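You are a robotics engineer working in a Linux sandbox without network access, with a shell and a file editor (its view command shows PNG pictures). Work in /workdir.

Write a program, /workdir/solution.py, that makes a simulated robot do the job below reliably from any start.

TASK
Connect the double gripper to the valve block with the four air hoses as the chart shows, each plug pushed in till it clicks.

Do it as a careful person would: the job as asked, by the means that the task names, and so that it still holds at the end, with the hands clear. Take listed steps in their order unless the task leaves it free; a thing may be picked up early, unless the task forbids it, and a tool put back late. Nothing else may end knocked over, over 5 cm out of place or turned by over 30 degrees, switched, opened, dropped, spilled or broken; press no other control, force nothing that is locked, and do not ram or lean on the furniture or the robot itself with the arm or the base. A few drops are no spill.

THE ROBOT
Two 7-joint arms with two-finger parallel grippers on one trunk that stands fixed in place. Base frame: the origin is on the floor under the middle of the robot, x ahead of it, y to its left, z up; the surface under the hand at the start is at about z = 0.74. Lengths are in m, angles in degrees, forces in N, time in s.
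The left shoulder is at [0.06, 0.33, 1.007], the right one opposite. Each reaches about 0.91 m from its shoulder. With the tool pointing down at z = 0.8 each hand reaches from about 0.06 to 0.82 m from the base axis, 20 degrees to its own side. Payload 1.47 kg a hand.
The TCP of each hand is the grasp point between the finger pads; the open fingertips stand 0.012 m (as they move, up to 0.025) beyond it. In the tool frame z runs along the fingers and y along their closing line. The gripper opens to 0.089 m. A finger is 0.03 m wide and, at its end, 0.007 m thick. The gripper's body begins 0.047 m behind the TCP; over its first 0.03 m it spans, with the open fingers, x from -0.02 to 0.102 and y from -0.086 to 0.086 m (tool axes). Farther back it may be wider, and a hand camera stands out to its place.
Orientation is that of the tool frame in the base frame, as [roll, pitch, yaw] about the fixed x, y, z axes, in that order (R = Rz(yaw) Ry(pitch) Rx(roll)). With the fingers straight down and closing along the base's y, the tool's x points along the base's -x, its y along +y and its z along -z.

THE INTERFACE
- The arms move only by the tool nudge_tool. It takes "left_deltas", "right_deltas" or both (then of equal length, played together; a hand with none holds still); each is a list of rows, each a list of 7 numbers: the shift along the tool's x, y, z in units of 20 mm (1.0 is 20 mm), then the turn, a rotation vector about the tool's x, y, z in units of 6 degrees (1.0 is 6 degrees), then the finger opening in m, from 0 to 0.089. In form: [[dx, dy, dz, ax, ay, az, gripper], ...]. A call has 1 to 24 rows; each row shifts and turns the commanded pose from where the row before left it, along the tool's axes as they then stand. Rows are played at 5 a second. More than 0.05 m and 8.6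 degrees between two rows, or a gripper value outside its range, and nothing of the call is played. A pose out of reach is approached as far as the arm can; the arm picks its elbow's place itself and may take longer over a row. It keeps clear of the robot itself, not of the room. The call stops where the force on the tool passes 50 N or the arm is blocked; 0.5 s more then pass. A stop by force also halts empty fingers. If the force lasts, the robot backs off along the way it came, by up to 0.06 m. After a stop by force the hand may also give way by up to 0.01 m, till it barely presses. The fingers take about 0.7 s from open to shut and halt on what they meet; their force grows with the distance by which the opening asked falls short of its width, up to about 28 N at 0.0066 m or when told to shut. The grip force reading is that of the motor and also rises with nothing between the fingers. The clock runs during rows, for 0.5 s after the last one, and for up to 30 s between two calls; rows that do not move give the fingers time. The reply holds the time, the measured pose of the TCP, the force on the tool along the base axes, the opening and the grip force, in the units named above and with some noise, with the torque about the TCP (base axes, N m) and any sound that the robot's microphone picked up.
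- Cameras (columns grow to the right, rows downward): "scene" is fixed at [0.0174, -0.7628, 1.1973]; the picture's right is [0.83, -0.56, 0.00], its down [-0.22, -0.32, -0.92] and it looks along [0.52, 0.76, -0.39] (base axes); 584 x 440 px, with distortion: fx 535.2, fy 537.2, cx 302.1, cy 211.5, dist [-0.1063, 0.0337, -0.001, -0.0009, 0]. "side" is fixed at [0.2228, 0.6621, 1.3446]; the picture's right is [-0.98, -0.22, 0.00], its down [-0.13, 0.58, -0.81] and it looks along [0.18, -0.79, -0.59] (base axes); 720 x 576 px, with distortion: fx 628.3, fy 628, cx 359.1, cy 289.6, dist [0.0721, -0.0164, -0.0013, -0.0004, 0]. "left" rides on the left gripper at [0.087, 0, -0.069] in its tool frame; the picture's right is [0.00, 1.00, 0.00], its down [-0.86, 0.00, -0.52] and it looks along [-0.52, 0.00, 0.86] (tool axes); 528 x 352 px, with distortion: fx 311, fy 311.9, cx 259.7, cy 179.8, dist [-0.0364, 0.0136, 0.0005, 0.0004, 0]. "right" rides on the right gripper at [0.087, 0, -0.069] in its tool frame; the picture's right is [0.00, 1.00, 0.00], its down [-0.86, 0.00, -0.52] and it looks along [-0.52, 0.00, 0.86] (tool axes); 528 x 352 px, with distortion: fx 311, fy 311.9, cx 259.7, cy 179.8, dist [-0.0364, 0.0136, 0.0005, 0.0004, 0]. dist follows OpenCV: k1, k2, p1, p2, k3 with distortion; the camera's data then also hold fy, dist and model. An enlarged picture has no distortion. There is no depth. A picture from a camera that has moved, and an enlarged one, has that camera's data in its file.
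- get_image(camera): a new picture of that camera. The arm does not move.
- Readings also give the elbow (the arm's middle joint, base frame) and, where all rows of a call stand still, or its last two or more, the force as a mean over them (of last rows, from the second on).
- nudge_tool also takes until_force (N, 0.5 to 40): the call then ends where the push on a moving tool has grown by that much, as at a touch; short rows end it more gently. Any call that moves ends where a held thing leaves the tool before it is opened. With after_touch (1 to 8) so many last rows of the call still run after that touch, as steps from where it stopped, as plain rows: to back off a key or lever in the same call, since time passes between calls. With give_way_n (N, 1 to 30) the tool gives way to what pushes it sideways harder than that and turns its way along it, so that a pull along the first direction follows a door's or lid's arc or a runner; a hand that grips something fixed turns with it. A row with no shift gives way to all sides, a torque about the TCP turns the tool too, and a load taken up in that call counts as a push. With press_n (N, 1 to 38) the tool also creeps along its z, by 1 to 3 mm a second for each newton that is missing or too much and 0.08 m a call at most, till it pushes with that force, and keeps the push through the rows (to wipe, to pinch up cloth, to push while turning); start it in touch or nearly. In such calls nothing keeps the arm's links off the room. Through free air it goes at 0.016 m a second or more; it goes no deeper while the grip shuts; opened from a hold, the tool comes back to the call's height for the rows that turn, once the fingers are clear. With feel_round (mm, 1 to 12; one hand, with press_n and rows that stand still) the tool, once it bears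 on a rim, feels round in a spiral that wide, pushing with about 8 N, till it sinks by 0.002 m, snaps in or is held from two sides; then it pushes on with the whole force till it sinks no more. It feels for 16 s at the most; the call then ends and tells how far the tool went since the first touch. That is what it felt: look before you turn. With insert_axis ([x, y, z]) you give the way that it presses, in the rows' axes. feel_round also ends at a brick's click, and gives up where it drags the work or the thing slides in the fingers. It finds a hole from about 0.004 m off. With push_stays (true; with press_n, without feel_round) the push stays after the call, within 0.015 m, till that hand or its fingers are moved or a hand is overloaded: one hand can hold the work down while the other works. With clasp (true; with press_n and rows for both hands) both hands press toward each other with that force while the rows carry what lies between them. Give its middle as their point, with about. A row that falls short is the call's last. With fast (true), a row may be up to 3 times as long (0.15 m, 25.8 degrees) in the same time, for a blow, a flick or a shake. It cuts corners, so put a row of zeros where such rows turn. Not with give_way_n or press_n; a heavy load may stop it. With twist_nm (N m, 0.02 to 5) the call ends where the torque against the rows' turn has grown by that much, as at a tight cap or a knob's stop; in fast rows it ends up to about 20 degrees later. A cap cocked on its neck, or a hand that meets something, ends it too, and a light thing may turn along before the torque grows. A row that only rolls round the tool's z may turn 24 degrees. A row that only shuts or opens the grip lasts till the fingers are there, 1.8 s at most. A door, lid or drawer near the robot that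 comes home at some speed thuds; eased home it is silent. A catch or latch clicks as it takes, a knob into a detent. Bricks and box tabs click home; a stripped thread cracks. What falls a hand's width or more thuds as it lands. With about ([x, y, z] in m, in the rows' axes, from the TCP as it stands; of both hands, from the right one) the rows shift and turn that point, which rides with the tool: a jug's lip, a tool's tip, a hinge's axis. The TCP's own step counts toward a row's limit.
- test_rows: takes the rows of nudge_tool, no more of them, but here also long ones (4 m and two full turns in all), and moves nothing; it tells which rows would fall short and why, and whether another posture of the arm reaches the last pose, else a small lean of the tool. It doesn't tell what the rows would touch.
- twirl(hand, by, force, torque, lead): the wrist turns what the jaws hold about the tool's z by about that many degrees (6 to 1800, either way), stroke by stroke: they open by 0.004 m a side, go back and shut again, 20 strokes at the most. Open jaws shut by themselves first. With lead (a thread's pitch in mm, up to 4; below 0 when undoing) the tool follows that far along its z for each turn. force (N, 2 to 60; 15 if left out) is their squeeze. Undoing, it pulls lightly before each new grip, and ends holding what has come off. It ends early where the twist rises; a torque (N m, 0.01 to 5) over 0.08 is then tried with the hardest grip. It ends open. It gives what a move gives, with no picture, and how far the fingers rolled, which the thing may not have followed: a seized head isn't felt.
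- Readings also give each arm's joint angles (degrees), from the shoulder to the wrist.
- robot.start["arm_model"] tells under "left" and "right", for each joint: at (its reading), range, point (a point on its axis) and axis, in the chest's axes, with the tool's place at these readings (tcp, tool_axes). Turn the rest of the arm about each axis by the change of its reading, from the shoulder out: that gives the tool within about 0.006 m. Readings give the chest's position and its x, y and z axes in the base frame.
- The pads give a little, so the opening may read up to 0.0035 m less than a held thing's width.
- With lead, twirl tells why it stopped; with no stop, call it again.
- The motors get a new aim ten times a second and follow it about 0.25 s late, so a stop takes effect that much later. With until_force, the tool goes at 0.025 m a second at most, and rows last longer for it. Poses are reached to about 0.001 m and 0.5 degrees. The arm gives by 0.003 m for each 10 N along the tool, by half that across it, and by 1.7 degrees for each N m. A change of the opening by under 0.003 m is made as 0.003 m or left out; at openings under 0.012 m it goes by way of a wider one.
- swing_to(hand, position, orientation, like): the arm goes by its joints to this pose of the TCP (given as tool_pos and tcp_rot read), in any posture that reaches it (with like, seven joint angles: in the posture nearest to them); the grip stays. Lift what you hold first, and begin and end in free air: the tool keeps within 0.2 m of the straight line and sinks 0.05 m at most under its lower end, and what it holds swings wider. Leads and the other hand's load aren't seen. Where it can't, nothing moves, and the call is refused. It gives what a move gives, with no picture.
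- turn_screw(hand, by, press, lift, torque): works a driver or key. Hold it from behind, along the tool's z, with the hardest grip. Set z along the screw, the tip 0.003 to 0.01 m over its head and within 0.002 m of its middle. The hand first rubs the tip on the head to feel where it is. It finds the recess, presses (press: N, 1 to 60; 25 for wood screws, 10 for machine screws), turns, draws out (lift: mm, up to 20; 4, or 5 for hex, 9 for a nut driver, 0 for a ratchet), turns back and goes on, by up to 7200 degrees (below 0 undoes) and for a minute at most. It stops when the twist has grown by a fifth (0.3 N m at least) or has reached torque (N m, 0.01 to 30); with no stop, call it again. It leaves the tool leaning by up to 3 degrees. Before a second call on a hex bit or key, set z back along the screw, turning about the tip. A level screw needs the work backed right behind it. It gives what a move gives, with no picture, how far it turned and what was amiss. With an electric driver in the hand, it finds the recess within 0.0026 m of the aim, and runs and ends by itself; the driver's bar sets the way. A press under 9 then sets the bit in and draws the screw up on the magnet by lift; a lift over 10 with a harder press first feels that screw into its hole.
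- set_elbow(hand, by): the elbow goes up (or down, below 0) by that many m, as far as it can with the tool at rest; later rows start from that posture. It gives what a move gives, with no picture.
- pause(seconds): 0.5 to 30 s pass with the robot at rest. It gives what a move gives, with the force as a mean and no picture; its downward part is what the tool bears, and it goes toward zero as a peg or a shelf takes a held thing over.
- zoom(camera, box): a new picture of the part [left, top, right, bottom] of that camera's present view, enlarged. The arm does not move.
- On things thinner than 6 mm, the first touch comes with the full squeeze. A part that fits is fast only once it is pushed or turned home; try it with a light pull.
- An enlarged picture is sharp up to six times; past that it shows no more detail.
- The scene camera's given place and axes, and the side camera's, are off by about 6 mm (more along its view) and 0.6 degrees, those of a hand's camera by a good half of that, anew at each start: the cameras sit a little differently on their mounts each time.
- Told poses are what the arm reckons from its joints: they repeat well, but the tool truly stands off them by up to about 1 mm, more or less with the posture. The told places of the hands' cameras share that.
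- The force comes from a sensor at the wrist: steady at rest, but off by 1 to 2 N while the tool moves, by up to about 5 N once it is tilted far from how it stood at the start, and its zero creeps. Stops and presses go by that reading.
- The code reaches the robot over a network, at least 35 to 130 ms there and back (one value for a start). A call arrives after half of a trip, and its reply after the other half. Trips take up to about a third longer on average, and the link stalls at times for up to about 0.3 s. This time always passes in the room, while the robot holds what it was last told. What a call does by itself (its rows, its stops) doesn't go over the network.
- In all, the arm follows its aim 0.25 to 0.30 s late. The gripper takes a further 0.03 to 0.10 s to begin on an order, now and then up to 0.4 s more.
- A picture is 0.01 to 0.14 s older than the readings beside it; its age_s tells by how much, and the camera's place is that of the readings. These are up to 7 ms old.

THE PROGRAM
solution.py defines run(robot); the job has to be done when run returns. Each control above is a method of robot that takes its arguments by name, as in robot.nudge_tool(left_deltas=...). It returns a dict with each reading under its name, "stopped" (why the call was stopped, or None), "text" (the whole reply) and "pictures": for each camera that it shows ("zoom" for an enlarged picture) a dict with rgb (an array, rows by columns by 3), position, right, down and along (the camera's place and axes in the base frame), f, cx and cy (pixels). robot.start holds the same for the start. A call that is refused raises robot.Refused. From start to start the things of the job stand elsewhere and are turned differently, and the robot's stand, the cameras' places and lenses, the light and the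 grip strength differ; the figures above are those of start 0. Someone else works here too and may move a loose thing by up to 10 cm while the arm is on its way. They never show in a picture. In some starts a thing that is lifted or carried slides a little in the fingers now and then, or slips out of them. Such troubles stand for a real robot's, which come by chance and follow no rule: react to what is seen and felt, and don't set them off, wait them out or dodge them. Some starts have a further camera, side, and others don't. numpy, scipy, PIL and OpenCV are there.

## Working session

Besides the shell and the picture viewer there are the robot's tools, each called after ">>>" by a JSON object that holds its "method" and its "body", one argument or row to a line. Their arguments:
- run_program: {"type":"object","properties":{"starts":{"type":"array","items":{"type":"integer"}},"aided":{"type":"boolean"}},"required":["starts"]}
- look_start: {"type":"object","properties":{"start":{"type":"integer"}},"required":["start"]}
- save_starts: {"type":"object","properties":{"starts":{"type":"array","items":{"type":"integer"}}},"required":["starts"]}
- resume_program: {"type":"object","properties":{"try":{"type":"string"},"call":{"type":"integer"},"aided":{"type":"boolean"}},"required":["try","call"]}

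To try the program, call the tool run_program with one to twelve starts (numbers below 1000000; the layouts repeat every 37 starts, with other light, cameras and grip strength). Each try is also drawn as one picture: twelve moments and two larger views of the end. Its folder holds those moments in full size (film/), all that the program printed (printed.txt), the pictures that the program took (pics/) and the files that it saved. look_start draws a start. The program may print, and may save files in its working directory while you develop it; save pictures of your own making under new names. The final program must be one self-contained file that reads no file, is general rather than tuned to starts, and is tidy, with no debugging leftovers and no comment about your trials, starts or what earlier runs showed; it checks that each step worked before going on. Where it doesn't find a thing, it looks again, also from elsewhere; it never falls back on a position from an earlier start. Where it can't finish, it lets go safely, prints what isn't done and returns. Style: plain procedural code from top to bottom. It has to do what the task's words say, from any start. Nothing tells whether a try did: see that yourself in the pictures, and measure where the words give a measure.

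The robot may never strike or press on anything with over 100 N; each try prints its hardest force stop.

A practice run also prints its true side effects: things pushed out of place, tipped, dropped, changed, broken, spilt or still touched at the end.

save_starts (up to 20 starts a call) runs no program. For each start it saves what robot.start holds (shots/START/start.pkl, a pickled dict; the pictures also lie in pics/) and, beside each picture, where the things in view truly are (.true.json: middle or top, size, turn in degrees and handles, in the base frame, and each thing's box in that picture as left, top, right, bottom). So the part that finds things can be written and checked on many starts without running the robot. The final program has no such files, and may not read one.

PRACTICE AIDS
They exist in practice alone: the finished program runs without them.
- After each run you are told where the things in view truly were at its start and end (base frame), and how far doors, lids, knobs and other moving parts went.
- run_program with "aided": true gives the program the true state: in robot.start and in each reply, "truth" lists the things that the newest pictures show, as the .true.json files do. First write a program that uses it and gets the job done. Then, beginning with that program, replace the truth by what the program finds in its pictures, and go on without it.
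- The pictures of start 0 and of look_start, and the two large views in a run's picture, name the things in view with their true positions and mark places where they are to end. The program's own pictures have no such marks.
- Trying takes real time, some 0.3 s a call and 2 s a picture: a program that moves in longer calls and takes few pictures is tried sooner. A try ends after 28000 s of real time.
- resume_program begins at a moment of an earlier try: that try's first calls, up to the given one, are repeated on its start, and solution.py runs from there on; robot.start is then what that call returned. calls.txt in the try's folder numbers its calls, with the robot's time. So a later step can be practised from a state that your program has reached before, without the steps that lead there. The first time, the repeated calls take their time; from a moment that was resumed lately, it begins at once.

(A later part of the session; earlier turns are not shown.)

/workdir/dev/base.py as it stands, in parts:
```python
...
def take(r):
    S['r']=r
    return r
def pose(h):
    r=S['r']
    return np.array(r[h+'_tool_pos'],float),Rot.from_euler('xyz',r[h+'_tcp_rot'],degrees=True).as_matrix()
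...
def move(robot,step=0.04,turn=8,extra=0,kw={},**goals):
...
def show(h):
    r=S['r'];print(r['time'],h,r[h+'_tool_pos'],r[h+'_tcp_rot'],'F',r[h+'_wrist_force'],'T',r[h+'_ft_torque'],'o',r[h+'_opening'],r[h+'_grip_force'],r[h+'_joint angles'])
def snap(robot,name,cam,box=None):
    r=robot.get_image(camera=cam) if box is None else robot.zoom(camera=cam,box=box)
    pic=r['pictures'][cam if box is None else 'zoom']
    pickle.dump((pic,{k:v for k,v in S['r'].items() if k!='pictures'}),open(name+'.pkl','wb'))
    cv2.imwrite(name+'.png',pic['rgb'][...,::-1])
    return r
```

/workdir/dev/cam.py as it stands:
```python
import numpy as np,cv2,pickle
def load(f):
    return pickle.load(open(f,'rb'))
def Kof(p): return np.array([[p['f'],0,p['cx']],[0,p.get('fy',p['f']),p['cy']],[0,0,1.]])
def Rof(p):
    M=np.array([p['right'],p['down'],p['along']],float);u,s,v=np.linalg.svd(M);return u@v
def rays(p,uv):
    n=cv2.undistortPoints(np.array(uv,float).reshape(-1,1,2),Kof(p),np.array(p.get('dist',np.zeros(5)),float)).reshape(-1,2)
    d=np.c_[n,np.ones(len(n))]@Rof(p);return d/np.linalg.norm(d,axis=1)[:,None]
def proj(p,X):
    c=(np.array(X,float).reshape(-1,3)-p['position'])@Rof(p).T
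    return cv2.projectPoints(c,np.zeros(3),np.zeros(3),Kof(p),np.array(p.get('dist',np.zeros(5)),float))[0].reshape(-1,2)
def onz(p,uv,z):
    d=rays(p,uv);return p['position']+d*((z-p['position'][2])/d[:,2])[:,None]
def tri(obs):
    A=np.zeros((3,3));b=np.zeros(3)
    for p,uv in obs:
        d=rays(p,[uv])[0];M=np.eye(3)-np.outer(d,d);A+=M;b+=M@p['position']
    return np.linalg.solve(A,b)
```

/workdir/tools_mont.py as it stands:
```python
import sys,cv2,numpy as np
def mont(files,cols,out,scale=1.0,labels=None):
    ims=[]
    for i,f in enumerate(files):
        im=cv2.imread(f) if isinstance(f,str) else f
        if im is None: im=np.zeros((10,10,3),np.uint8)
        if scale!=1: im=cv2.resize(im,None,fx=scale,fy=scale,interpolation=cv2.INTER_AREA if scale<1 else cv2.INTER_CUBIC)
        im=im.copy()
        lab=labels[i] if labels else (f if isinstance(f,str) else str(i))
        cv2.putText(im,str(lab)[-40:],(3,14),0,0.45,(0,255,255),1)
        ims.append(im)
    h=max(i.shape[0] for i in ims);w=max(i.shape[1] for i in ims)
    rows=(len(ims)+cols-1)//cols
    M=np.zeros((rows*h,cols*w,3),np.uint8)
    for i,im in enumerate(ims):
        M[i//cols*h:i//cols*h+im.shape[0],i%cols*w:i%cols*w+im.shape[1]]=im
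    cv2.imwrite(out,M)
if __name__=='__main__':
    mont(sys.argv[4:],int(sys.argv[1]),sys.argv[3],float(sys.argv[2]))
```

```bash
cd /workdir; d=runs/004_start0; grep -E "^[0-9.]+ (left|right)" $d/printed.txt | head -20 | cut -c1-200; python3 tools_mont.py 4 0.9 tmp/a.png $d/l?.png $d/r?.png $d/fl.png $d/fr.png; python3 - <<'E'
import pickle,numpy as np
for s in range(40):
    st=pickle.load(open(f'/workdir/shots/{s}/start.pkl','rb'))
    j=st['right_joint angles']
    if j[6]>0 or j[0]<0: print(s,st['right_tool_pos'],j)
E
```

```text
1.7 left [0.4002, 0.14, 0.98] [179.8, 19.9, -179.8] F [-0.4, 0.3, 0.5] T [-0.07, -0.04, -0.03] o 0.0889 0.0 [45.2, -28.1, -10.2, 146.1, -22.5, 47.5, -130.9]
1.7 right [0.3996, -0.1606, 0.9804] [-179.9, 20.0, 179.8] F [0.0, 0.0, 0.2] T [0.0, 0.01, 0.01] o 0.0889 0.1 [71.4, -37.5, -34.9, 146.5, -41.2, 56.1, -119.4]
3.5 left [0.4701, 0.0994, 0.8603] [-179.9, 15.4, 180.0] F [-0.6, 0.2, 0.1] T [-0.06, -0.07, -0.02] o 0.0889 0.0 [45.8, 2.2, -14.8, 138.2, -16.1, 27.3, -135.3]
3.5 right [0.4698, -0.1692, 0.8594] [-179.9, 14.8, -179.6] F [-0.3, 0.1, -0.1] T [-0.01, -0.03, 0.02] o 0.0889 0.0 [86.4, -6.9, -64.7, 144.1, -25.9, 27.2, -137.3]
5.3 left [0.4695, 0.0192, 0.8802] [-179.8, 4.9, -150.2] F [-0.1, 0.1, 0.0] T [-0.03, -0.01, -0.01] o 0.0889 0.1 [49.2, 12.9, -11.0, 116.7, -2.7, 48.7, -109.9]
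5.3 right [0.4696, -0.2605, 0.8796] [179.8, 5.0, -165.3] F [0.0, -0.1, 0.2] T [0.01, 0.0, -0.01] o 0.0889 0.2 [83.8, -21.5, -73.3, 139.6, -28.8, 45.3, -163.8]
9.4 left [0.4702, 0.1809, 0.8802] [-179.8, 5.0, 155.2] F [-0.2, 0.1, -0.2] T [-0.01, -0.04, 0.0] o 0.0889 0.0 [-68.7, 47.2, 96.9, 132.2, -55.2, 62.7, -145.3]
9.4 right [0.4699, -0.0796, 0.8797] [180.0, 5.1, 150.1] F [0.3, -0.2, -0.2] T [0.02, 0.05, 0.0] o 0.0889 0.2 [96.7, 15.8, -65.9, 124.6, 13.6, 47.2, -127.3]
11.7 left [0.46, 0.1002, 0.8701] [179.4, 39.9, 179.3] F [-1.0, 1.2, 0.2] T [-0.19, -0.08, -0.14] o 0.0889 0.1 [-64.6, 20.9, 100.1, 145.7, -94.2, 38.8, -70.4]
11.7 right [0.4599, -0.1702, 0.8701] [179.8, 40.2, -180.0] F [0.0, 0.0, 0.3] T [0.01, 0.02, 0.01] o 0.0889 0.1 [134.9, 24.2, -108.1, 163.0, -14.1, -11.2, -132.7]
13.9 left [0.5003, 0.0994, 0.8293] [180.0, -0.1, -179.7] F [0.0, 0.1, 0.0] T [0.0, 0.0, 0.0] o 0.0889 0.1 [-38.2, 46.0, 75.0, 117.2, -52.4, 61.1, -116.8]
13.9 right [0.5003, -0.1705, 0.8304] [179.9, 0.0, -180.0] F [0.3, 0.2, 0.1] T [-0.02, 0.05, -0.01] o 0.0889 0.0 [144.7, -20.3, -123.3, 126.7, -24.3, 44.5, -142.6]
17.2 left [0.4499, 0.3012, 0.8701] [-179.7, -0.3, -90.2] F [0.3, 0.1, 0.0] T [-0.02, 0.04, 0.0] o 0.0296 0.1 [-97.7, 28.9, 104.0, 140.0, -35.6, 53.0, -58.9]
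17.2 right [0.4596, -0.4194, 0.8703] [-179.9, 0.0, 89.8] F [0.3, 0.4, 0.2] T [-0.05, 0.04, -0.01] o 0.0296 0.0 [115.8, 5.3, -128.6, 137.8, 5.7, 45.7, -106.8]
18.9 left [0.45, 0.2996, 0.7749] [179.7, 0.0, -89.8] F [0.0, 0.0, 0.1] T [0.0, 0.0, 0.01] o 0.0296 0.1 [-69.8, 25.8, 70.5, 142.4, -43.1, 36.9, -54.1]
18.9 right [0.4601, -0.4203, 0.7753] [179.9, 0.3, 90.0] F [0.1, -0.1, 0.1] T [0.0, 0.02, 0.0] o 0.0296 0.1 [122.9, -14.0, -137.4, 141.0, -19.7, 29.9, -88.2]
20.9 left [0.45, 0.3003, 0.7651] [179.7, 0.0, -89.8] F [-0.1, 0.0, 0.7] T [0.0, -0.01, 0.01] o 0.0296 0.0 [-66.9, 26.8, 67.0, 142.2, -45.3, 35.8, -52.7]
22.0 left [0.45, 0.3003, 0.7651] [179.7, 0.0, -89.8] F [0.1, -0.3, 0.3] T [0.0, 0.01, 0.0] o 0.0296 0.0 [-66.9, 26.8, 67.0, 142.2, -45.3, 35.8, -52.7]
24.1 right [0.4608, -0.4203, 0.765] [179.9, 0.3, 90.0] F [0.0, -0.4, 0.4] T [0.02, 0.0, 0.01] o 0.0296 0.0 [123.9, -16.2, -138.9, 140.7, -22.9, 28.7, -85.8]
25.2 right [0.4605, -0.4202, 0.765] [179.9, 0.3, 90.0] F [0.3, -0.1, 0.5] T [0.02, 0.03, 0.0] o 0.0296 0.1 [123.9, -16.1, -138.9, 140.8, -22.9, 28.7, -85.8]
11 [0.4992, -0.4328, 1.0607] [-95.0, -21.6, 69.6, 106.9, 20.4, 81.5, 150.0]
14 [0.4253, -0.323, 1.0257] [-65.3, -39.9, 50.5, 127.1, 30.0, 82.0, 153.1]
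```

View /workdir/tmp/a.png

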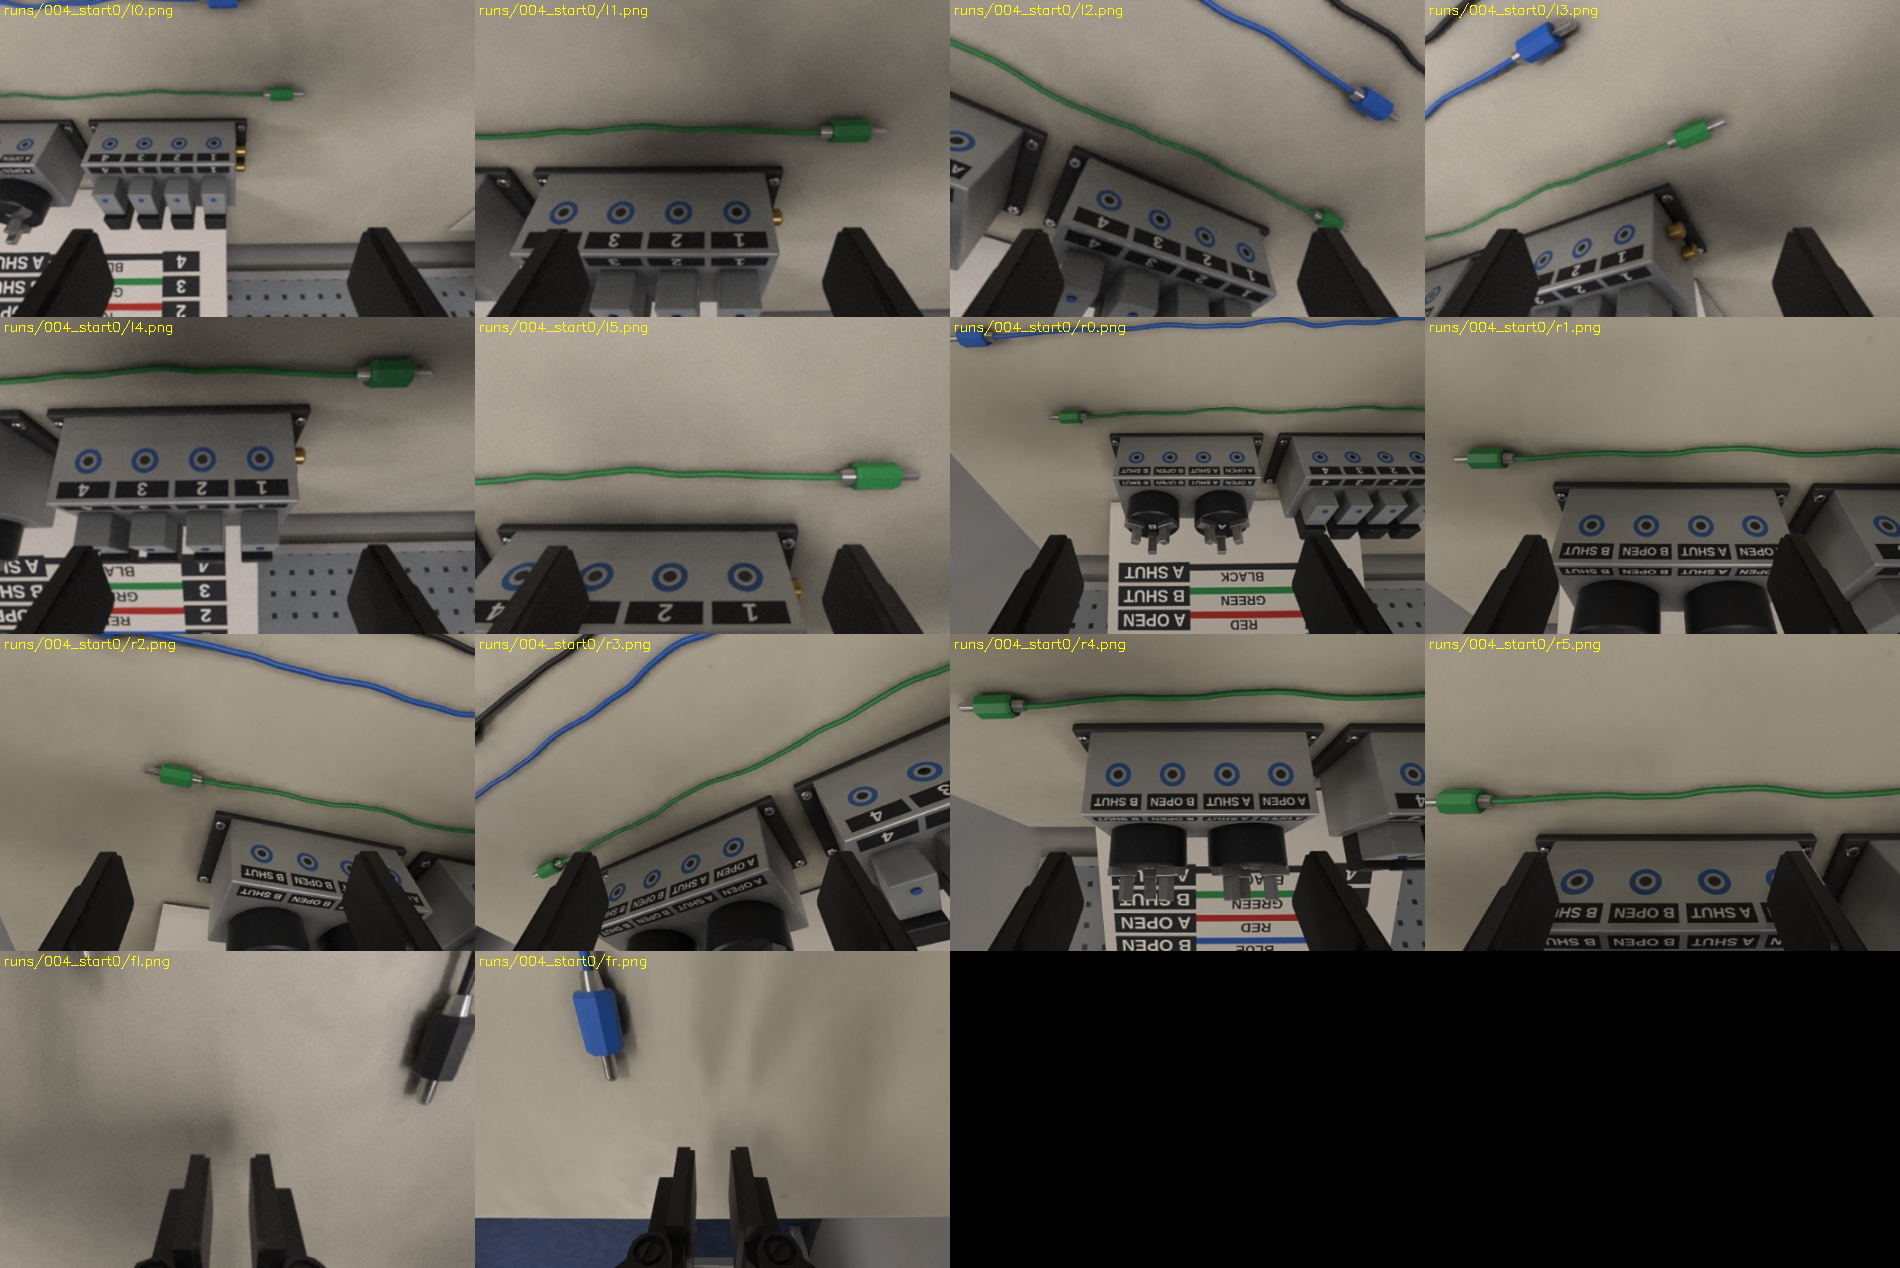

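```bash
cd /workdir; cat > dev/kin.py <<'E'
import numpy as np,pickle
from scipy.spatial.transform import Rotation as Rot
from scipy.optimize import least_squares
st=pickle.load(open('/workdir/shots/0/start.pkl','rb'))
def fk(h,q,pts=False):
    m=st['arm_model'][h];R=np.eye(3);t=np.zeros(3);P=[]
    for a,p,ax,qq in zip(m['at'],m['point'],m['axis'],q):
        P.append(R@p+t+[0,0,1.007])
        r=Rot.from_rotvec(np.array(ax)/np.linalg.norm(ax)*np.radians(qq-a)).as_matrix()
        t=R@(np.array(p)-r@p)+t;R=R@r
    T=R@m['tcp']+t+[0,0,1.007]
    return (T,R@np.array(m['tool_axes']).T,P) if pts else (T,R@np.array(m['tool_axes']).T)
def down(yaw=0,tilt=0):
    return Rot.from_euler('z',yaw,degrees=True).as_matrix()@Rot.from_euler('y',-tilt,degrees=True).as_matrix()@np.diag([-1.,1,-1])
def ik(h,p,R,q0,j3):
    def f(q):
        T,M=fk(h,q);return np.r_[(T-p)*100,Rot.from_matrix(M.T@R).as_rotvec()*30,(q[2]-j3)*.1]
    r=least_squares(f,q0);return r.x,r.cost
if __name__=='__main__':
  np.set_printoptions(precision=2,suppress=True,linewidth=150)
  for p in ([0.5,-0.22,0.807],[0.62,-0.28,0.807],[0.68,-0.2,0.807]):
    print(p)
    for sg in (1,-1):
      q=np.array([15,20,0,120,0,60,-165.])
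      for j3 in range(0,150,20):
        q,c=ik('right',np.array(p),down(0),q,sg*j3);print(q,round(c,3),fk('right',q,True)[2][3])
E
python3 dev/kin.py
```

```text
[0.5, -0.22, 0.807]
[  14.03   11.83    0.    131.67    0.     36.5  -165.97] 0.0 [ 0.17 -0.3   1.28]
[  -6.04   12.61   20.    131.59   -7.16   36.76 -160.74] 0.0 [ 0.17 -0.32  1.28]
[ -26.05   15.53   40.    131.25  -16.29   37.86 -154.1 ] 0.0 [ 0.18 -0.35  1.28]
[ -45.5    23.81   60.    130.13  -31.56   41.93 -143.2 ] 0.0 [ 0.19 -0.4   1.26]
[ -60.11   49.93   80.    126.86  -59.98   60.5  -124.98] 0.0 [ 0.22 -0.5   1.19]
[ -59.82   96.57  100.    124.63  -89.78  101.95 -115.74] 0.0 [ 0.25 -0.56  0.98]
[ -47.29  129.49  120.    126.07 -113.24  133.34 -121.55] 0.0 [ 0.26 -0.48  0.84]
[ -29.11  145.15  140.    128.69 -134.99  148.72 -134.02] 0.0 [ 0.25 -0.4   0.79]
[  14.03   11.83    0.    131.67    0.     36.5  -165.97] 0.0 [ 0.17 -0.3   1.28]
[  34.11   12.6   -20.    131.58    7.17   36.76 -171.2 ] 0.0 [ 0.16 -0.28  1.28]
[  54.11   15.53  -40.    131.24   16.29   37.87 -177.83] 0.0 [ 0.16 -0.25  1.28]
[  73.56   23.81  -60.    130.12   31.55   41.94 -188.73] 0.0 [ 0.14 -0.21  1.26]
[  88.17   49.9   -80.    126.84   59.95   60.49 -206.93] 0.0 [ 0.12 -0.1   1.19]
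[  87.9    96.52 -100.    124.62   89.74  101.92 -216.17] 0.0 [ 0.12 -0.04  0.98]
[  75.38  129.46 -120.    126.06  113.21  133.32 -210.37] 0.0 [ 0.17 -0.11  0.84]
[  57.21  145.14 -140.    128.68  134.97  148.72 -197.89] 0.0 [ 0.2  -0.18  0.79]
[0.62, -0.28, 0.807]
[   5.1    28.86   -0.    105.58    0.     45.56 -174.9 ] 0.0 [ 0.25 -0.31  1.24]
[ -12.77   30.49   20.    105.29  -13.82   46.6  -165.76] 0.0 [ 0.25 -0.35  1.23]
[ -29.7    36.13   40.    104.29  -29.45   50.43 -155.79] 0.0 [ 0.26 -0.4   1.22]
[ -43.88   48.1    60.    102.44  -48.41   59.52 -144.98] 0.0 [ 0.26 -0.46  1.18]
[ -52.14   68.68   80.    100.32  -70.28   77.04 -135.98] 0.0 [ 0.27 -0.52  1.11]
[ -52.     94.23  100.     99.54  -92.58  100.55 -133.08] 0.0 [ 0.28 -0.53  0.99]
[ -44.04  116.09  120.    100.69 -114.16  121.52 -137.38] 0.0 [ 0.29 -0.49  0.9 ]
[ -30.51  130.3   140.    102.87 -135.6   135.53 -147.08] 0.0 [ 0.29 -0.43  0.85]
[   5.1    28.86   -0.    105.58    0.     45.56 -174.9 ] 0.0 [ 0.25 -0.31  1.24]
[  22.96   30.49  -20.    105.28   13.82   46.6  -184.04] 0.0 [ 0.24 -0.27  1.23]
[  39.89   36.13  -40.    104.28   29.45   50.44 -194.01] 0.0 [ 0.24 -0.22  1.22]
[  54.08   48.09  -60.    102.42   48.4    59.53 -204.82] 0.0 [ 0.24 -0.17  1.18]
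[  62.34   68.65  -80.    100.3    70.26   77.04 -213.81] 0.0 [ 0.23 -0.11  1.11]
[  62.21   94.2  -100.     99.52   92.55  100.54 -216.7 ] 0.0 [ 0.24 -0.1   0.99]
[  54.26  116.06 -120.    100.67  114.14  121.51 -212.41] 0.0 [ 0.26 -0.13  0.9 ]
[  40.74  130.28 -140.    102.85  135.59  135.52 -202.71] 0.0 [ 0.27 -0.19  0.85]
[0.68, -0.2, 0.807]
[  11.84   41.7    -0.     84.01    0.     54.29 -168.16] 0.0 [ 0.29 -0.28  1.19]
[  -3.04   43.58   20.     83.61  -16.58   55.73 -158.76] 0.0 [ 0.3  -0.32  1.19]
[ -16.54   49.54   40.     82.42  -34.18   60.52 -149.48] 0.0 [ 0.31 -0.37  1.17]
[ -26.92   60.25   60.     80.69  -53.33   69.63 -141.19] 0.0 [ 0.32 -0.41  1.13]
[ -32.49   75.35   80.     79.17  -73.63   83.26 -135.59] 0.0 [ 0.33 -0.44  1.07]
[ -32.41   92.37  100.     78.76  -94.33   99.33 -134.22] 0.0 [ 0.34 -0.44  1.  ]
[ -26.9   107.87  120.     79.73 -115.14  114.43 -137.53] 0.0 [ 0.34 -0.42  0.94]
[ -16.82  119.48  140.     81.58 -136.25  125.99 -145.03] 0.0 [ 0.33 -0.38  0.9 ]
[  11.84   41.7    -0.     84.01    0.     54.29 -168.16] 0.0 [ 0.29 -0.28  1.19]
[  26.72   43.57  -20.     83.6    16.58   55.74 -177.56] 0.0 [ 0.28 -0.24  1.19]
[  40.21   49.54  -40.     82.41   34.18   60.53 -186.83] 0.0 [ 0.27 -0.2   1.17]
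[  50.6    60.24  -60.     80.67   53.32   69.64 -195.12] 0.0 [ 0.26 -0.15  1.13]
[  56.17   75.33  -80.     79.15   73.61   83.26 -200.72] 0.0 [ 0.26 -0.12  1.07]
[  56.09   92.35 -100.     78.74   94.31   99.33 -202.09] 0.0 [ 0.27 -0.12  1.  ]
[  50.6   107.85 -120.     79.72  115.13  114.42 -198.78] 0.0 [ 0.28 -0.14  0.94]
[  40.53  119.46 -140.     81.57  136.24  125.98 -191.27] 0.0 [ 0.29 -0.18  0.9 ]
```

```bash
cd /workdir; cat > dev/ba0.py <<'E'
import sys;sys.path.insert(0,'dev')
from cam import *
from scipy.optimize import least_squares
from scipy.spatial.transform import Rotation as Rot
np.set_printoptions(precision=4,suppress=True,linewidth=150)
d='runs/004_start0/'
def ring_at(p,X,yaw=0):
    u=np.array([-np.sin(yaw),np.cos(yaw),0]);v=np.array([0,0,1.])
    X=np.array(X,float)
    for it,rad in enumerate((0.02,0.012,0.012)):
        g=np.arange(-rad,rad+1e-9,0.0002);a,b=np.meshgrid(g,g)
        uv=proj(p,X+a.reshape(-1,1)*u+b.reshape(-1,1)*v).reshape(*a.shape,2).astype(np.float32)
        if uv[...,0].min()<-5 or uv[...,0].max()>533 or uv[...,1].max()>360: return None
        im=cv2.remap(p['rgb'].astype(np.float32),uv[...,0],uv[...,1],cv2.INTER_LINEAR)
        w=(im[...,2]-im[...,0])/(im[...,2]+im[...,0]+10);w=np.clip(w-0.12,0,None)
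        if it: w*=np.hypot(a,b)<0.0115
        if w.sum()<50: return None
        c=np.array([(w*a).sum(),(w*b).sum()])/w.sum()
        X=X+c[0]*u+c[1]*v
    ang=np.arctan2(b,a);sec=np.array([w[(ang>=s)&(ang<s+np.pi/4)].sum() for s in np.arange(-4,4)*np.pi/4])
    if sec.min()<0.6*sec.max(): return None
    return proj(p,X)[0]
def corr(p,c):
    R=Rof(p);R2=Rot.from_rotvec(c[3:]).as_matrix()@R
    return dict(p,position=p['position']+c[:3]@R,right=R2[0],down=R2[1],along=R2[2])
def ports(b): return np.array([b[:3]+(i-1.5)*b[4]*np.array([-np.sin(b[3]),np.cos(b[3]),0]) for i in range(4)])
for h,y in (('l',0.06),('r',-0.158)):
    obs=[]
    for i in range(6):
        p,r=load(d+f'{h}{i}.pkl')
        for k,X in enumerate(ports(np.array([0.538,y,0.788,0,0.04]))):
            uv=ring_at(p,X)
            if uv is not None: obs.append((i,p,k,uv))
    def f(x,prior=True):
        e=np.concatenate([proj(corr(p,x[:6]),ports(x[6:])[k])[0]-uv for i,p,k,uv in obs])
        return np.r_[e/0.5,x[:3]/0.004,x[3:6]/0.007] if prior else e
    r=least_squares(f,np.r_[np.zeros(6),0.538,y,0.788,0,0.04],x_scale=0.001)
    sd=np.sqrt(np.diag(np.linalg.inv(r.jac.T@r.jac)))
    print(h,len(obs),r.x[:3]*1000,np.degrees(r.x[3:6]),r.x[6:],'\nsd',sd*1000)
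    e=f(r.x,False).reshape(-1,2)
    for i in range(6):print(i,np.round(e[[o[0]==i for o in obs]],2).tolist())
E
python3 dev/ba0.py
```

```text
l 11 [ 0.4561 -1.2874 14.5414] [-0.4762 -0.3833 -0.2133] [0.5398 0.0596 0.7852 0.0033 0.0399] 
sd [1.6262 1.6669 0.6347 5.6211 4.0257 3.4092 0.5323 1.2968 1.6576 7.0488 0.2519]
0 []
1 [[-0.11, -0.26], [0.36, -0.25], [0.06, -0.46], [-0.05, -0.37]]
2 [[-0.11, -0.01]]
3 []
4 [[0.0, 0.23], [-0.11, 0.22], [0.2, 0.2], [0.15, 0.15]]
5 [[-0.08, 0.42], [-0.22, 0.0]]
r 16 [-1.1014 -0.3219  1.5629] [ 0.0131 -0.0804 -0.0412] [ 0.5403 -0.1591  0.7846 -0.0026  0.04  ] 
sd [1.1374 1.327  0.4483 2.6198 2.565  2.3986 0.4966 0.9084 1.1943 4.9105 0.1439]
0 [[-0.08, 0.49]]
1 [[0.17, -0.13], [0.06, 0.09], [0.05, -0.07], [0.06, -0.11]]
2 [[0.08, -0.34], [-0.07, -0.19]]
3 [[-0.09, -0.06], [-0.07, -0.18]]
4 [[0.12, 0.01], [0.08, -0.02], [0.12, -0.05], [-0.03, 0.06]]
5 [[-0.23, -0.01], [0.0, 0.29], [-0.15, 0.21]]
```

```bash
cd /workdir; cat > dev/e3.py <<'E'
def run(robot):
    take(robot.start)
    T=robot.start['truth']
    for col,yl,yr in (('green',0.04,-0.22),('blue',0.12,-0.18)):
        ps=sorted([t for t in T if t['name']==col+' hose plug'],key=lambda t:-t['centre'][1])
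        a,b=[np.array(t['centre']) for t in ps];d=(a-b)/np.linalg.norm(a-b)
        G={'left':(a-d*0.009,np.degrees(np.arctan2(d[1],d[0]))),'right':(b+d*0.009,np.degrees(np.arctan2(-d[1],-d[0])))}
        at=lambda z,g:{h:(np.r_[p[:2],z],down(y),g) for h,(p,y) in G.items()}
        move(robot,**at(0.9,0.03));move(robot,**at(0.80,0.03),extra=1);move(robot,step=0.01,**at(0.767,0.03),extra=1);show('left');show('right')
        snap(robot,col+'_g0','right')
        move(robot,**at(0.767,0.0),extra=3);show('left');show('right')
        snap(robot,col+'_g1','right')
        move(robot,**at(0.83,0.0));show('left');show('right')
        snap(robot,col+'_s0','scene')
        P={'left':np.array([0.54-0.032-0.015,yl,0.785+0.019]),'right':np.array([0.54-0.032-0.015,yr,0.785+0.019])}
        move(robot,step=0.02,turn=6,**{h:(P[h]+[-0.03,0,0.02],down(0),0.0) for h in P})
        move(robot,step=0.02,extra=1,**{h:(P[h],down(0),0.0) for h in P});show('left');show('right')
        snap(robot,col+'_s1','scene')
        for h in P:
            snap(robot,col+'_p'+h,h);snap(robot,col+'_pz'+h,h,[160,200,360,352])
            r=move(robot,step=0.002,kw=dict(until_force=5),**{h:(P[h]+[0.032,0,0],down(0),0.0)});show(h);print(r['text'][-200:])
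            for k in range(4):
                r=move(robot,step=0.002,kw=dict(until_force=6),**{h:(P[h]+[0.034,0,0],down(0),0.0)});show(h);print([k for k in r if 'sound' in k],[l for l in r['text'].split('\n') if 'sound' in l or 'click' in l])
            snap(robot,col+'_i'+h,h)
        move(robot,extra=2,**{h:(*pose(h),0.026) for h in P})
        move(robot,**{h:(pose(h)[0]+[0,0,0.08],down(0),0.026) for h in P})
        snap(robot,col+'_s2','scene');snap(robot,col+'_e','right')
E
cat dev/base.py dev/e3.py > solution.py
```

```text
(no output)
```

>>> {"method": "run_program", "body": {
  "starts": [0],
  "aided": true
}}

```text
start 0: the program ran to its end; ended at 67 s after 62 calls; force stops 0; side effects: none; picture: runs/005_start0/film.png
truly, at the start (base frame, m): blue air hose middle [0.406, -0.114, 0.743]; blue hose plug middle [0.399, 0.137, 0.748], turned -178.0 degrees; blue hose plug middle [0.413, -0.365, 0.748], turned -178.0 degrees; red air hose middle [0.294, -0.027, 0.743]; red hose plug middle [0.277, 0.223, 0.748], turned -176.0 degrees; red hose plug middle [0.312, -0.278, 0.748], turned -176.0 degrees; green air hose middle [0.504, -0.051, 0.743]; green hose plug middle [0.5, 0.2, 0.748], turned -179.0 degrees; green hose plug middle [0.509, -0.302, 0.748], turned -179.0 degrees; black air hose middle [0.366, 0.006, 0.743]; black hose plug middle [0.363, 0.257, 0.748], turned -179.0 degrees; black hose plug middle [0.369, -0.245, 0.748], turned -179.0 degrees
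truly, at the end (base frame, m): blue air hose middle [0.412, -0.027, 0.752]; blue hose plug middle [0.525, 0.12, 0.785], turned 90.0 degrees; blue hose plug middle [0.513, -0.198, 0.748], turned -112.0 degrees; red air hose middle [0.294, -0.027, 0.743]; red hose plug middle [0.277, 0.223, 0.748], turned -176.0 degrees; red hose plug middle [0.312, -0.278, 0.748], turned -176.0 degrees; green air hose middle [0.424, -0.061, 0.75]; green hose plug middle [0.52, 0.041, 0.748], turned 53.0 degrees; green hose plug middle [0.525, -0.219, 0.784], turned -92.0 degrees; black air hose middle [0.36, 0.006, 0.743]; black hose plug middle [0.363, 0.257, 0.748], turned -179.0 degrees; black hose plug middle [0.37, -0.244, 0.748], turned -173.0 degrees; hose chart middle [0.787, -0.078, 0.873], turned -89.0 degrees; blue spacer middle [0.51, 0.485, 0.749], turned -90.0 degrees; steel pulley middle [0.42, 0.485, 0.749], turned -90.0 degrees
truly, parts that move: brown sample box lid flap turns from 90 (shut) to 0 (open) degrees: 0 at the start, 0 to 0 on the way, 0 at the end
 (left hand): the force on the tool changed by as much as was asked; the commanded pose now lies on the row's line, as far along as the tool got
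55.0 left [0.5154, 0.1202, 0.8041] [-180.0, 0.3, -180.0] F [0.5, 0.5, -0.1] T [-0.04, 0.06, 0.01] o 0.0152 28.4 [26.4, 19.5, -1.7, 121.1, 0.7, 39.2, -155.8]
[] []
STOP stopped in row 3 (left hand): the force on the tool changed by as much as was asked; the commanded pose now lies on the row's line, as far along as the tool got
56.2 left [0.5156, 0.1202, 0.8041] [179.9, 0.1, 180.0] F [0.4, 0.3, -0.2] T [-0.03, 0.03, 0.01] o 0.0152 28.2 [26.4, 19.6, -1.7, 120.8, 0.7, 39.6, -155.7]
[] []
STOP stopped in row 12 (right hand): the force on the tool changed by as much as was asked; the commanded pose now lies on the row's line, as far along as the tool got
59.5 right [0.5101, -0.1802, 0.8038] [-179.8, 0.2, -180.0] F [-0.1, -0.1, -0.2] T [0.03, -0.01, -0.01] o 0.0152 28.0 [41.7, 16.7, -23.3, 127.1, 10.2, 37.8, -168.8]
0], [0.0, 1.0, 0.0], [0.0, 0.0, 1.0]]
stopped in row 12 (right hand): the force on the tool changed by as much as was asked; the commanded pose now lies on the row's line, as far along as the tool got
STOP stopped in row 3 (right hand): the force on the tool changed by as much as was asked; the commanded pose now lies on the row's line, as far along as the tool got
60.7 right [0.5109, -0.1798, 0.8046] [-179.8, 0.3, -180.0] F [-0.2, 0.2, 0.7] T [0.03, 0.0, 0.0] o 0.0152 27.4 [41.6, 16.7, -23.2, 127.0, 10.2, 37.8, -168.8]
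[] []
STOP stopped in row 3 (right hand): the force on the tool changed by as much as was asked; the commanded pose now lies on the row's line, as far along as the tool got
62.0 right [0.5108, -0.1799, 0.8046] [-179.8, 0.2, -180.0] F [-0.3, 0.6, 0.5] T [0.03, -0.02, 0.0] o 0.0152 27.7 [41.4, 16.7, -23.1, 126.9, 10.1, 37.9, -168.8]
[] []
STOP stopped in row 2 (right hand): the force on the tool changed by as much as was asked; the commanded pose now lies on the row's line, as far along as the tool got
63.0 right [0.5108, -0.1799, 0.8045] [-179.8, 0.2, -180.0] F [0.3, 0.0, -0.1] T [0.02, 0.03, -0.01] o 0.0152 28.0 [41.3, 16.7, -23.0, 126.9, 10.1, 37.9, -168.8]
[] []
STOP stopped in row 3 (right hand): the force on the tool changed by as much as was asked; the commanded pose now lies on the row's line, as far along as the tool got
64.2 right [0.5111, -0.1799, 0.8046] [-179.9, 0.0, 180.0] F [-2.0, -0.3, 2.7] T [0.0, -0.04, -0.03] o 0.0152 27.8 [41.1, 16.8, -22.8, 126.7, 10.3, 38.2, -169.0]
[] []
```

```bash
cd /workdir; d=$(ls -d runs/* | tail -1); echo $d; cut -c1-170 $d/printed.txt | grep -v -E "^(right|left|chest)" | head -90
```

```text
runs/005_start0
6.3 left [0.4994, 0.1909, 0.7668] [-179.9, 0.2, -89.0] F [0.1, -0.2, 0.4] T [0.02, 0.01, 0.0] o 0.0296 0.0 [32.9, 19.2, -14.9, 130.6, 8.9, 31.1, -77.8]
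6.3 right [0.5084, -0.2935, 0.7669] [179.9, 0.1, 91.1] F [0.2, 0.1, 0.0] T [-0.02, 0.04, -0.01] o 0.0296 0.0 [52.1, 25.0, -46.1, 131.6, 32.1, 34.7, -109.5]
7.8 left [0.5009, 0.1911, 0.767] [179.9, -0.2, -89.0] F [0.4, 0.4, 0.1] T [-0.03, 0.05, 0.0] o 0.0152 27.5 [32.3, 19.4, -14.5, 130.2, 9.6, 31.5, -78.6]
7.8 right [0.509, -0.2924, 0.7672] [179.9, 0.1, 91.1] F [0.0, 0.0, 0.2] T [-0.03, 0.01, 0.0] o 0.0152 27.8 [52.1, 25.0, -46.0, 131.5, 32.1, 34.8, -109.4]
9.0 left [0.4997, 0.1914, 0.8297] [179.8, 0.0, -89.0] F [0.2, -0.5, -0.3] T [0.05, 0.01, 0.01] o 0.0152 27.9 [33.6, 10.7, -16.3, 129.0, 4.7, 41.0, -75.0]
9.0 right [0.5083, -0.2931, 0.8296] [-179.9, -0.3, 91.2] F [0.2, 0.3, 0.1] T [0.0, 0.03, -0.01] o 0.0152 28.2 [61.0, 15.4, -57.0, 131.0, 19.8, 42.2, -101.1]
14.2 left [0.4933, 0.0405, 0.8033] [179.8, 0.1, 179.8] F [0.1, 0.0, -0.3] T [0.03, 0.02, 0.0] o 0.0152 28.1 [34.4, 22.7, -0.6, 116.2, 0.1, 41.1, -146.5]
14.2 right [0.4931, -0.2194, 0.8047] [-179.9, 0.0, -179.8] F [0.2, -0.1, -0.3] T [0.0, 0.03, -0.01] o 0.0152 27.7 [48.9, 13.5, -34.2, 132.9, 12.6, 36.5, -175.0]
STOP stopped in row 11 (left hand): the force on the tool changed by as much as was asked; the commanded pose now lies on the row's line, as far along as the tool got
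17.2 left [0.5108, 0.0405, 0.8046] [-179.8, -0.2, 179.8] F [-0.4, 0.6, 0.0] T [0.02, -0.03, 0.03] o 0.0152 27.7 [33.0, 24.9, -0.3, 112.5, 0.6, 42.7, -148.0]
.0], [0.0, 1.0, 0.0], [0.0, 0.0, 1.0]]
stopped in row 11 (left hand): the force on the tool changed by as much as was asked; the commanded pose now lies on the row's line, as far along as the tool got
STOP stopped in row 3 (left hand): the force on the tool changed by as much as was asked; the commanded pose now lies on the row's line, as far along as the tool got
18.4 left [0.5108, 0.0405, 0.8046] [-179.8, -0.2, 179.8] F [-0.3, 0.8, 0.3] T [0.01, 0.01, 0.02] o 0.0152 27.7 [32.9, 24.9, -0.2, 112.5, 0.6, 42.7, -148.0]
[] []
STOP stopped in row 3 (left hand): the force on the tool changed by as much as was asked; the commanded pose now lies on the row's line, as far along as the tool got
19.6 left [0.511, 0.0405, 0.8046] [-179.8, -0.2, 179.8] F [-0.4, 0.8, 0.0] T [-0.01, -0.02, 0.02] o 0.0152 27.8 [32.8, 24.9, -0.2, 112.4, 0.5, 42.7, -148.0]
[] []
STOP stopped in row 3 (left hand): the force on the tool changed by as much as was asked; the commanded pose now lies on the row's line, as far along as the tool got
20.9 left [0.5113, 0.0405, 0.8046] [-179.8, -0.2, 179.8] F [-0.6, 1.0, 0.2] T [-0.03, 0.0, 0.02] o 0.0152 27.6 [32.7, 25.0, -0.1, 112.4, 0.5, 42.7, -148.0]
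[] []
STOP stopped in row 3 (left hand): the force on the tool changed by as much as was asked; the commanded pose now lies on the row's line, as far along as the tool got
22.0 left [0.5114, 0.0403, 0.8046] [-179.8, -0.2, 179.8] F [-0.7, 0.7, 0.3] T [-0.01, 0.01, 0.01] o 0.0152 27.8 [32.6, 25.0, 0.0, 112.3, 0.4, 42.7, -147.9]
[] []
STOP stopped in row 12 (right hand): the force on the tool changed by as much as was asked; the commanded pose now lies on the row's line, as far along as the tool got
25.2 right [0.5107, -0.22, 0.8045] [-179.8, 0.1, -179.9] F [-0.3, -0.8, 0.9] T [-0.02, -0.01, -0.03] o 0.0152 28.5 [43.9, 16.0, -30.2, 129.2, 12.8, 37.6, -175.6]
[0.0, 1.0, 0.0], [-0.0001, 0.0, 1.0]]
stopped in row 12 (right hand): the force on the tool changed by as much as was asked; the commanded pose now lies on the row's line, as far along as the tool got
STOP stopped in row 4 (right hand): the force on the tool changed by as much as was asked; the commanded pose now lies on the row's line, as far along as the tool got
26.6 right [0.5121, -0.2201, 0.8044] [-179.8, 0.0, -179.9] F [-1.3, -1.0, 0.6] T [-0.02, 0.05, -0.03] o 0.0152 27.9 [40.9, 15.8, -27.2, 128.8, 11.5, 37.7, -174.8]
[] []
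STOP stopped in row 4 (right hand): the force on the tool changed by as much as was asked; the commanded pose now lies on the row's line, as far along as the tool got
27.9 right [0.5154, -0.22, 0.8045] [-179.8, -0.1, -180.0] F [3.2, -0.5, -1.9] T [0.0, 0.04, -0.02] o 0.0152 27.5 [40.5, 16.3, -27.0, 128.0, 11.7, 38.1, -174.9]
[] []
STOP stopped in row 4 (right hand): the force on the tool changed by as much as was asked; the commanded pose now lies on the row's line, as far along as the tool got
29.3 right [0.5165, -0.22, 0.8044] [179.7, 0.2, 180.0] F [0.9, -1.0, -0.7] T [0.01, 0.02, -0.04] o 0.0152 28.3 [40.0, 16.3, -26.6, 128.2, 12.2, 37.6, -175.4]
[] []
STOP stopped in row 3 (right hand): the force on the tool changed by as much as was asked; the commanded pose now lies on the row's line, as far along as the tool got
30.6 right [0.5166, -0.2199, 0.8045] [179.9, -0.1, 179.8] F [0.0, -0.9, 0.0] T [0.01, 0.02, -0.04] o 0.0152 27.7 [40.0, 16.4, -26.6, 127.9, 12.1, 38.0, -175.1]
[] []
39.5 left [0.3991, 0.1279, 0.7664] [-179.9, 0.3, -88.7] F [0.0, 0.0, 0.1] T [-0.01, 0.0, 0.0] o 0.03 0.1 [32.4, 9.4, -1.4, 144.6, -0.1, 26.0, -57.7]
39.5 right [0.4125, -0.3564, 0.7675] [-179.9, 0.0, 91.4] F [0.0, -0.2, 0.3] T [0.03, 0.0, 0.0] o 0.03 0.0 [29.6, 3.9, -33.0, 153.0, 5.3, 24.0, -99.6]
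41.0 left [0.3993, 0.1284, 0.7673] [179.8, -0.1, -88.2] F [-0.3, 0.1, 0.2] T [-0.02, -0.04, 0.0] o 0.0152 27.4 [32.0, 9.3, -1.3, 144.6, 1.0, 26.2, -58.3]
41.0 right [0.4131, -0.3558, 0.7671] [-179.9, 0.0, 91.9] F [-0.3, -0.6, 2.2] T [-0.05, 0.05, -0.01] o 0.0152 28.3 [29.6, 4.1, -32.8, 152.9, 5.3, 23.9, -99.9]
42.2 left [0.3991, 0.1283, 0.8301] [-179.8, 0.2, -88.3] F [0.1, 0.1, -0.2] T [-0.07, 0.02, 0.0] o 0.0152 27.9 [31.8, -0.9, -1.0, 143.2, -0.4, 37.7, -57.1]
42.2 right [0.4119, -0.3559, 0.8299] [179.7, 0.0, 91.5] F [0.2, 0.2, 0.1] T [0.02, 0.03, -0.01] o 0.0152 28.3 [27.9, -10.0, -33.1, 151.6, -8.9, 36.8, -89.1]
47.5 left [0.4926, 0.1203, 0.8042] [-179.8, -0.1, 179.9] F [-0.1, 0.1, -0.4] T [-0.02, -0.01, 0.0] o 0.0152 28.2 [27.7, 16.4, -1.9, 125.7, 1.2, 38.0, -155.2]
47.5 right [0.493, -0.1802, 0.8035] [-179.8, 0.2, -180.0] F [0.0, 0.1, -0.3] T [-0.01, 0.0, -0.02] o 0.0152 27.7 [43.3, 14.2, -24.0, 130.7, 9.2, 36.6, -167.5]
STOP stopped in row 13 (left hand): the force on the tool changed by as much as was asked; the commanded pose now lies on the row's line, as far along as the tool got
50.9 left [0.5115, 0.1203, 0.8042] [179.7, 0.2, 179.9] F [-1.5, 0.4, 0.1] T [-0.05, 0.01, 0.01] o 0.0152 28.1 [27.0, 19.0, -2.0, 121.8, 0.6, 39.2, -155.5]
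.0], [0.0, 1.0, 0.0], [0.0, 0.0, 1.0]]
stopped in row 13 (left hand): the force on the tool changed by as much as was asked; the commanded pose now lies on the row's line, as far along as the tool got
STOP stopped in row 4 (left hand): the force on the tool changed by as much as was asked; the commanded pose now lies on the row's line, as far along as the tool got
52.3 left [0.5143, 0.12, 0.8043] [179.7, 0.1, 179.9] F [2.6, -0.3, -1.4] T [-0.01, -0.03, 0.0] o 0.0152 27.8 [26.8, 19.4, -2.0, 121.1, 0.5, 39.6, -155.6]
[] []
STOP stopped in row 5 (left hand): the force on the tool changed by as much as was asked; the commanded pose now lies on the row's line, as far along as the tool got
53.8 left [0.5153, 0.1202, 0.804] [-180.0, 0.3, -180.0] F [1.0, 0.4, 0.0] T [-0.06, 0.01, 0.01] o 0.0152 27.7 [26.5, 19.4, -1.8, 121.2, 0.8, 39.1, -155.8]
[] []
STOP stopped in row 3 (left hand): the force on the tool changed by as much as was asked; the commanded pose now lies on the row's line, as far along as the tool got
55.0 left [0.5154, 0.1202, 0.8041] [-180.0, 0.3, -180.0] F [0.5, 0.5, -0.1] T [-0.04, 0.06, 0.01] o 0.0152 28.4 [26.4, 19.5, -1.7, 121.1, 0.7, 39.2, -155.8]
[] []
STOP stopped in row 3 (left hand): the force on the tool changed by as much as was asked; the commanded pose now lies on the row's line, as far along as the tool got
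56.2 left [0.5156, 0.1202, 0.8041] [179.9, 0.1, 180.0] F [0.4, 0.3, -0.2] T [-0.03, 0.03, 0.01] o 0.0152 28.2 [26.4, 19.6, -1.7, 120.8, 0.7, 39.6, -155.7]
[] []
STOP stopped in row 12 (right hand): the force on the tool changed by as much as was asked; the commanded pose now lies on the row's line, as far along as the tool got
59.5 right [0.5101, -0.1802, 0.8038] [-179.8, 0.2, -180.0] F [-0.1, -0.1, -0.2] T [0.03, -0.01, -0.01] o 0.0152 28.0 [41.7, 16.7, -23.3, 127.1, 10.2, 37.8, -168.8]
0], [0.0, 1.0, 0.0], [0.0, 0.0, 1.0]]
stopped in row 12 (right hand): the force on the tool changed by as much as was asked; the commanded pose now lies on the row's line, as far along as the tool got
STOP stopped in row 3 (right hand): the force on the tool changed by as much as was asked; the commanded pose now lies on the row's line, as far along as the tool got
60.7 right [0.5109, -0.1798, 0.8046] [-179.8, 0.3, -180.0] F [-0.2, 0.2, 0.7] T [0.03, 0.0, 0.0] o 0.0152 27.4 [41.6, 16.7, -23.2, 127.0, 10.2, 37.8, -168.8]
[] []
STOP stopped in row 3 (right hand): the force on the tool changed by as much as was asked; the commanded pose now lies on the row's line, as far along as the tool got
62.0 right [0.5108, -0.1799, 0.8046] [-179.8, 0.2, -180.0] F [-0.3, 0.6, 0.5] T [0.03, -0.02, 0.0] o 0.0152 27.7 [41.4, 16.7, -23.1, 126.9, 10.1, 37.9, -168.8]
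[] []
STOP stopped in row 2 (right hand): the force on the tool changed by as much as was asked; the commanded pose now lies on the row's line, as far along as the tool got
63.0 right [0.5108, -0.1799, 0.8045] [-179.8, 0.2, -180.0] F [0.3, 0.0, -0.1] T [0.02, 0.03, -0.01] o 0.0152 28.0 [41.3, 16.7, -23.0, 126.9, 10.1, 37.9, -168.8]
[] []
STOP stopped in row 3 (right hand): the force on the tool changed by as much as was asked; the commanded pose now lies on the row's line, as far along as the tool got
64.2 right [0.5111, -0.1799, 0.8046] [-179.9, 0.0, 180.0] F [-2.0, -0.3, 2.7] T [0.0, -0.04, -0.03] o 0.0152 27.8 [41.1, 16.8, -22.8, 126.7, 10.3, 38.2, -169.0]
[] []
```

```bash
cd /workdir; d=runs/005_start0; python3 tools_mont.py 4 0.85 tmp/a.png $d/green_{g0,g1,s0,s1,pleft,pzleft,ileft,pright,pzright,iright,s2,e}.png $d/blue_{s0,s1,s2,e}.png
```

```text
(no output)
```

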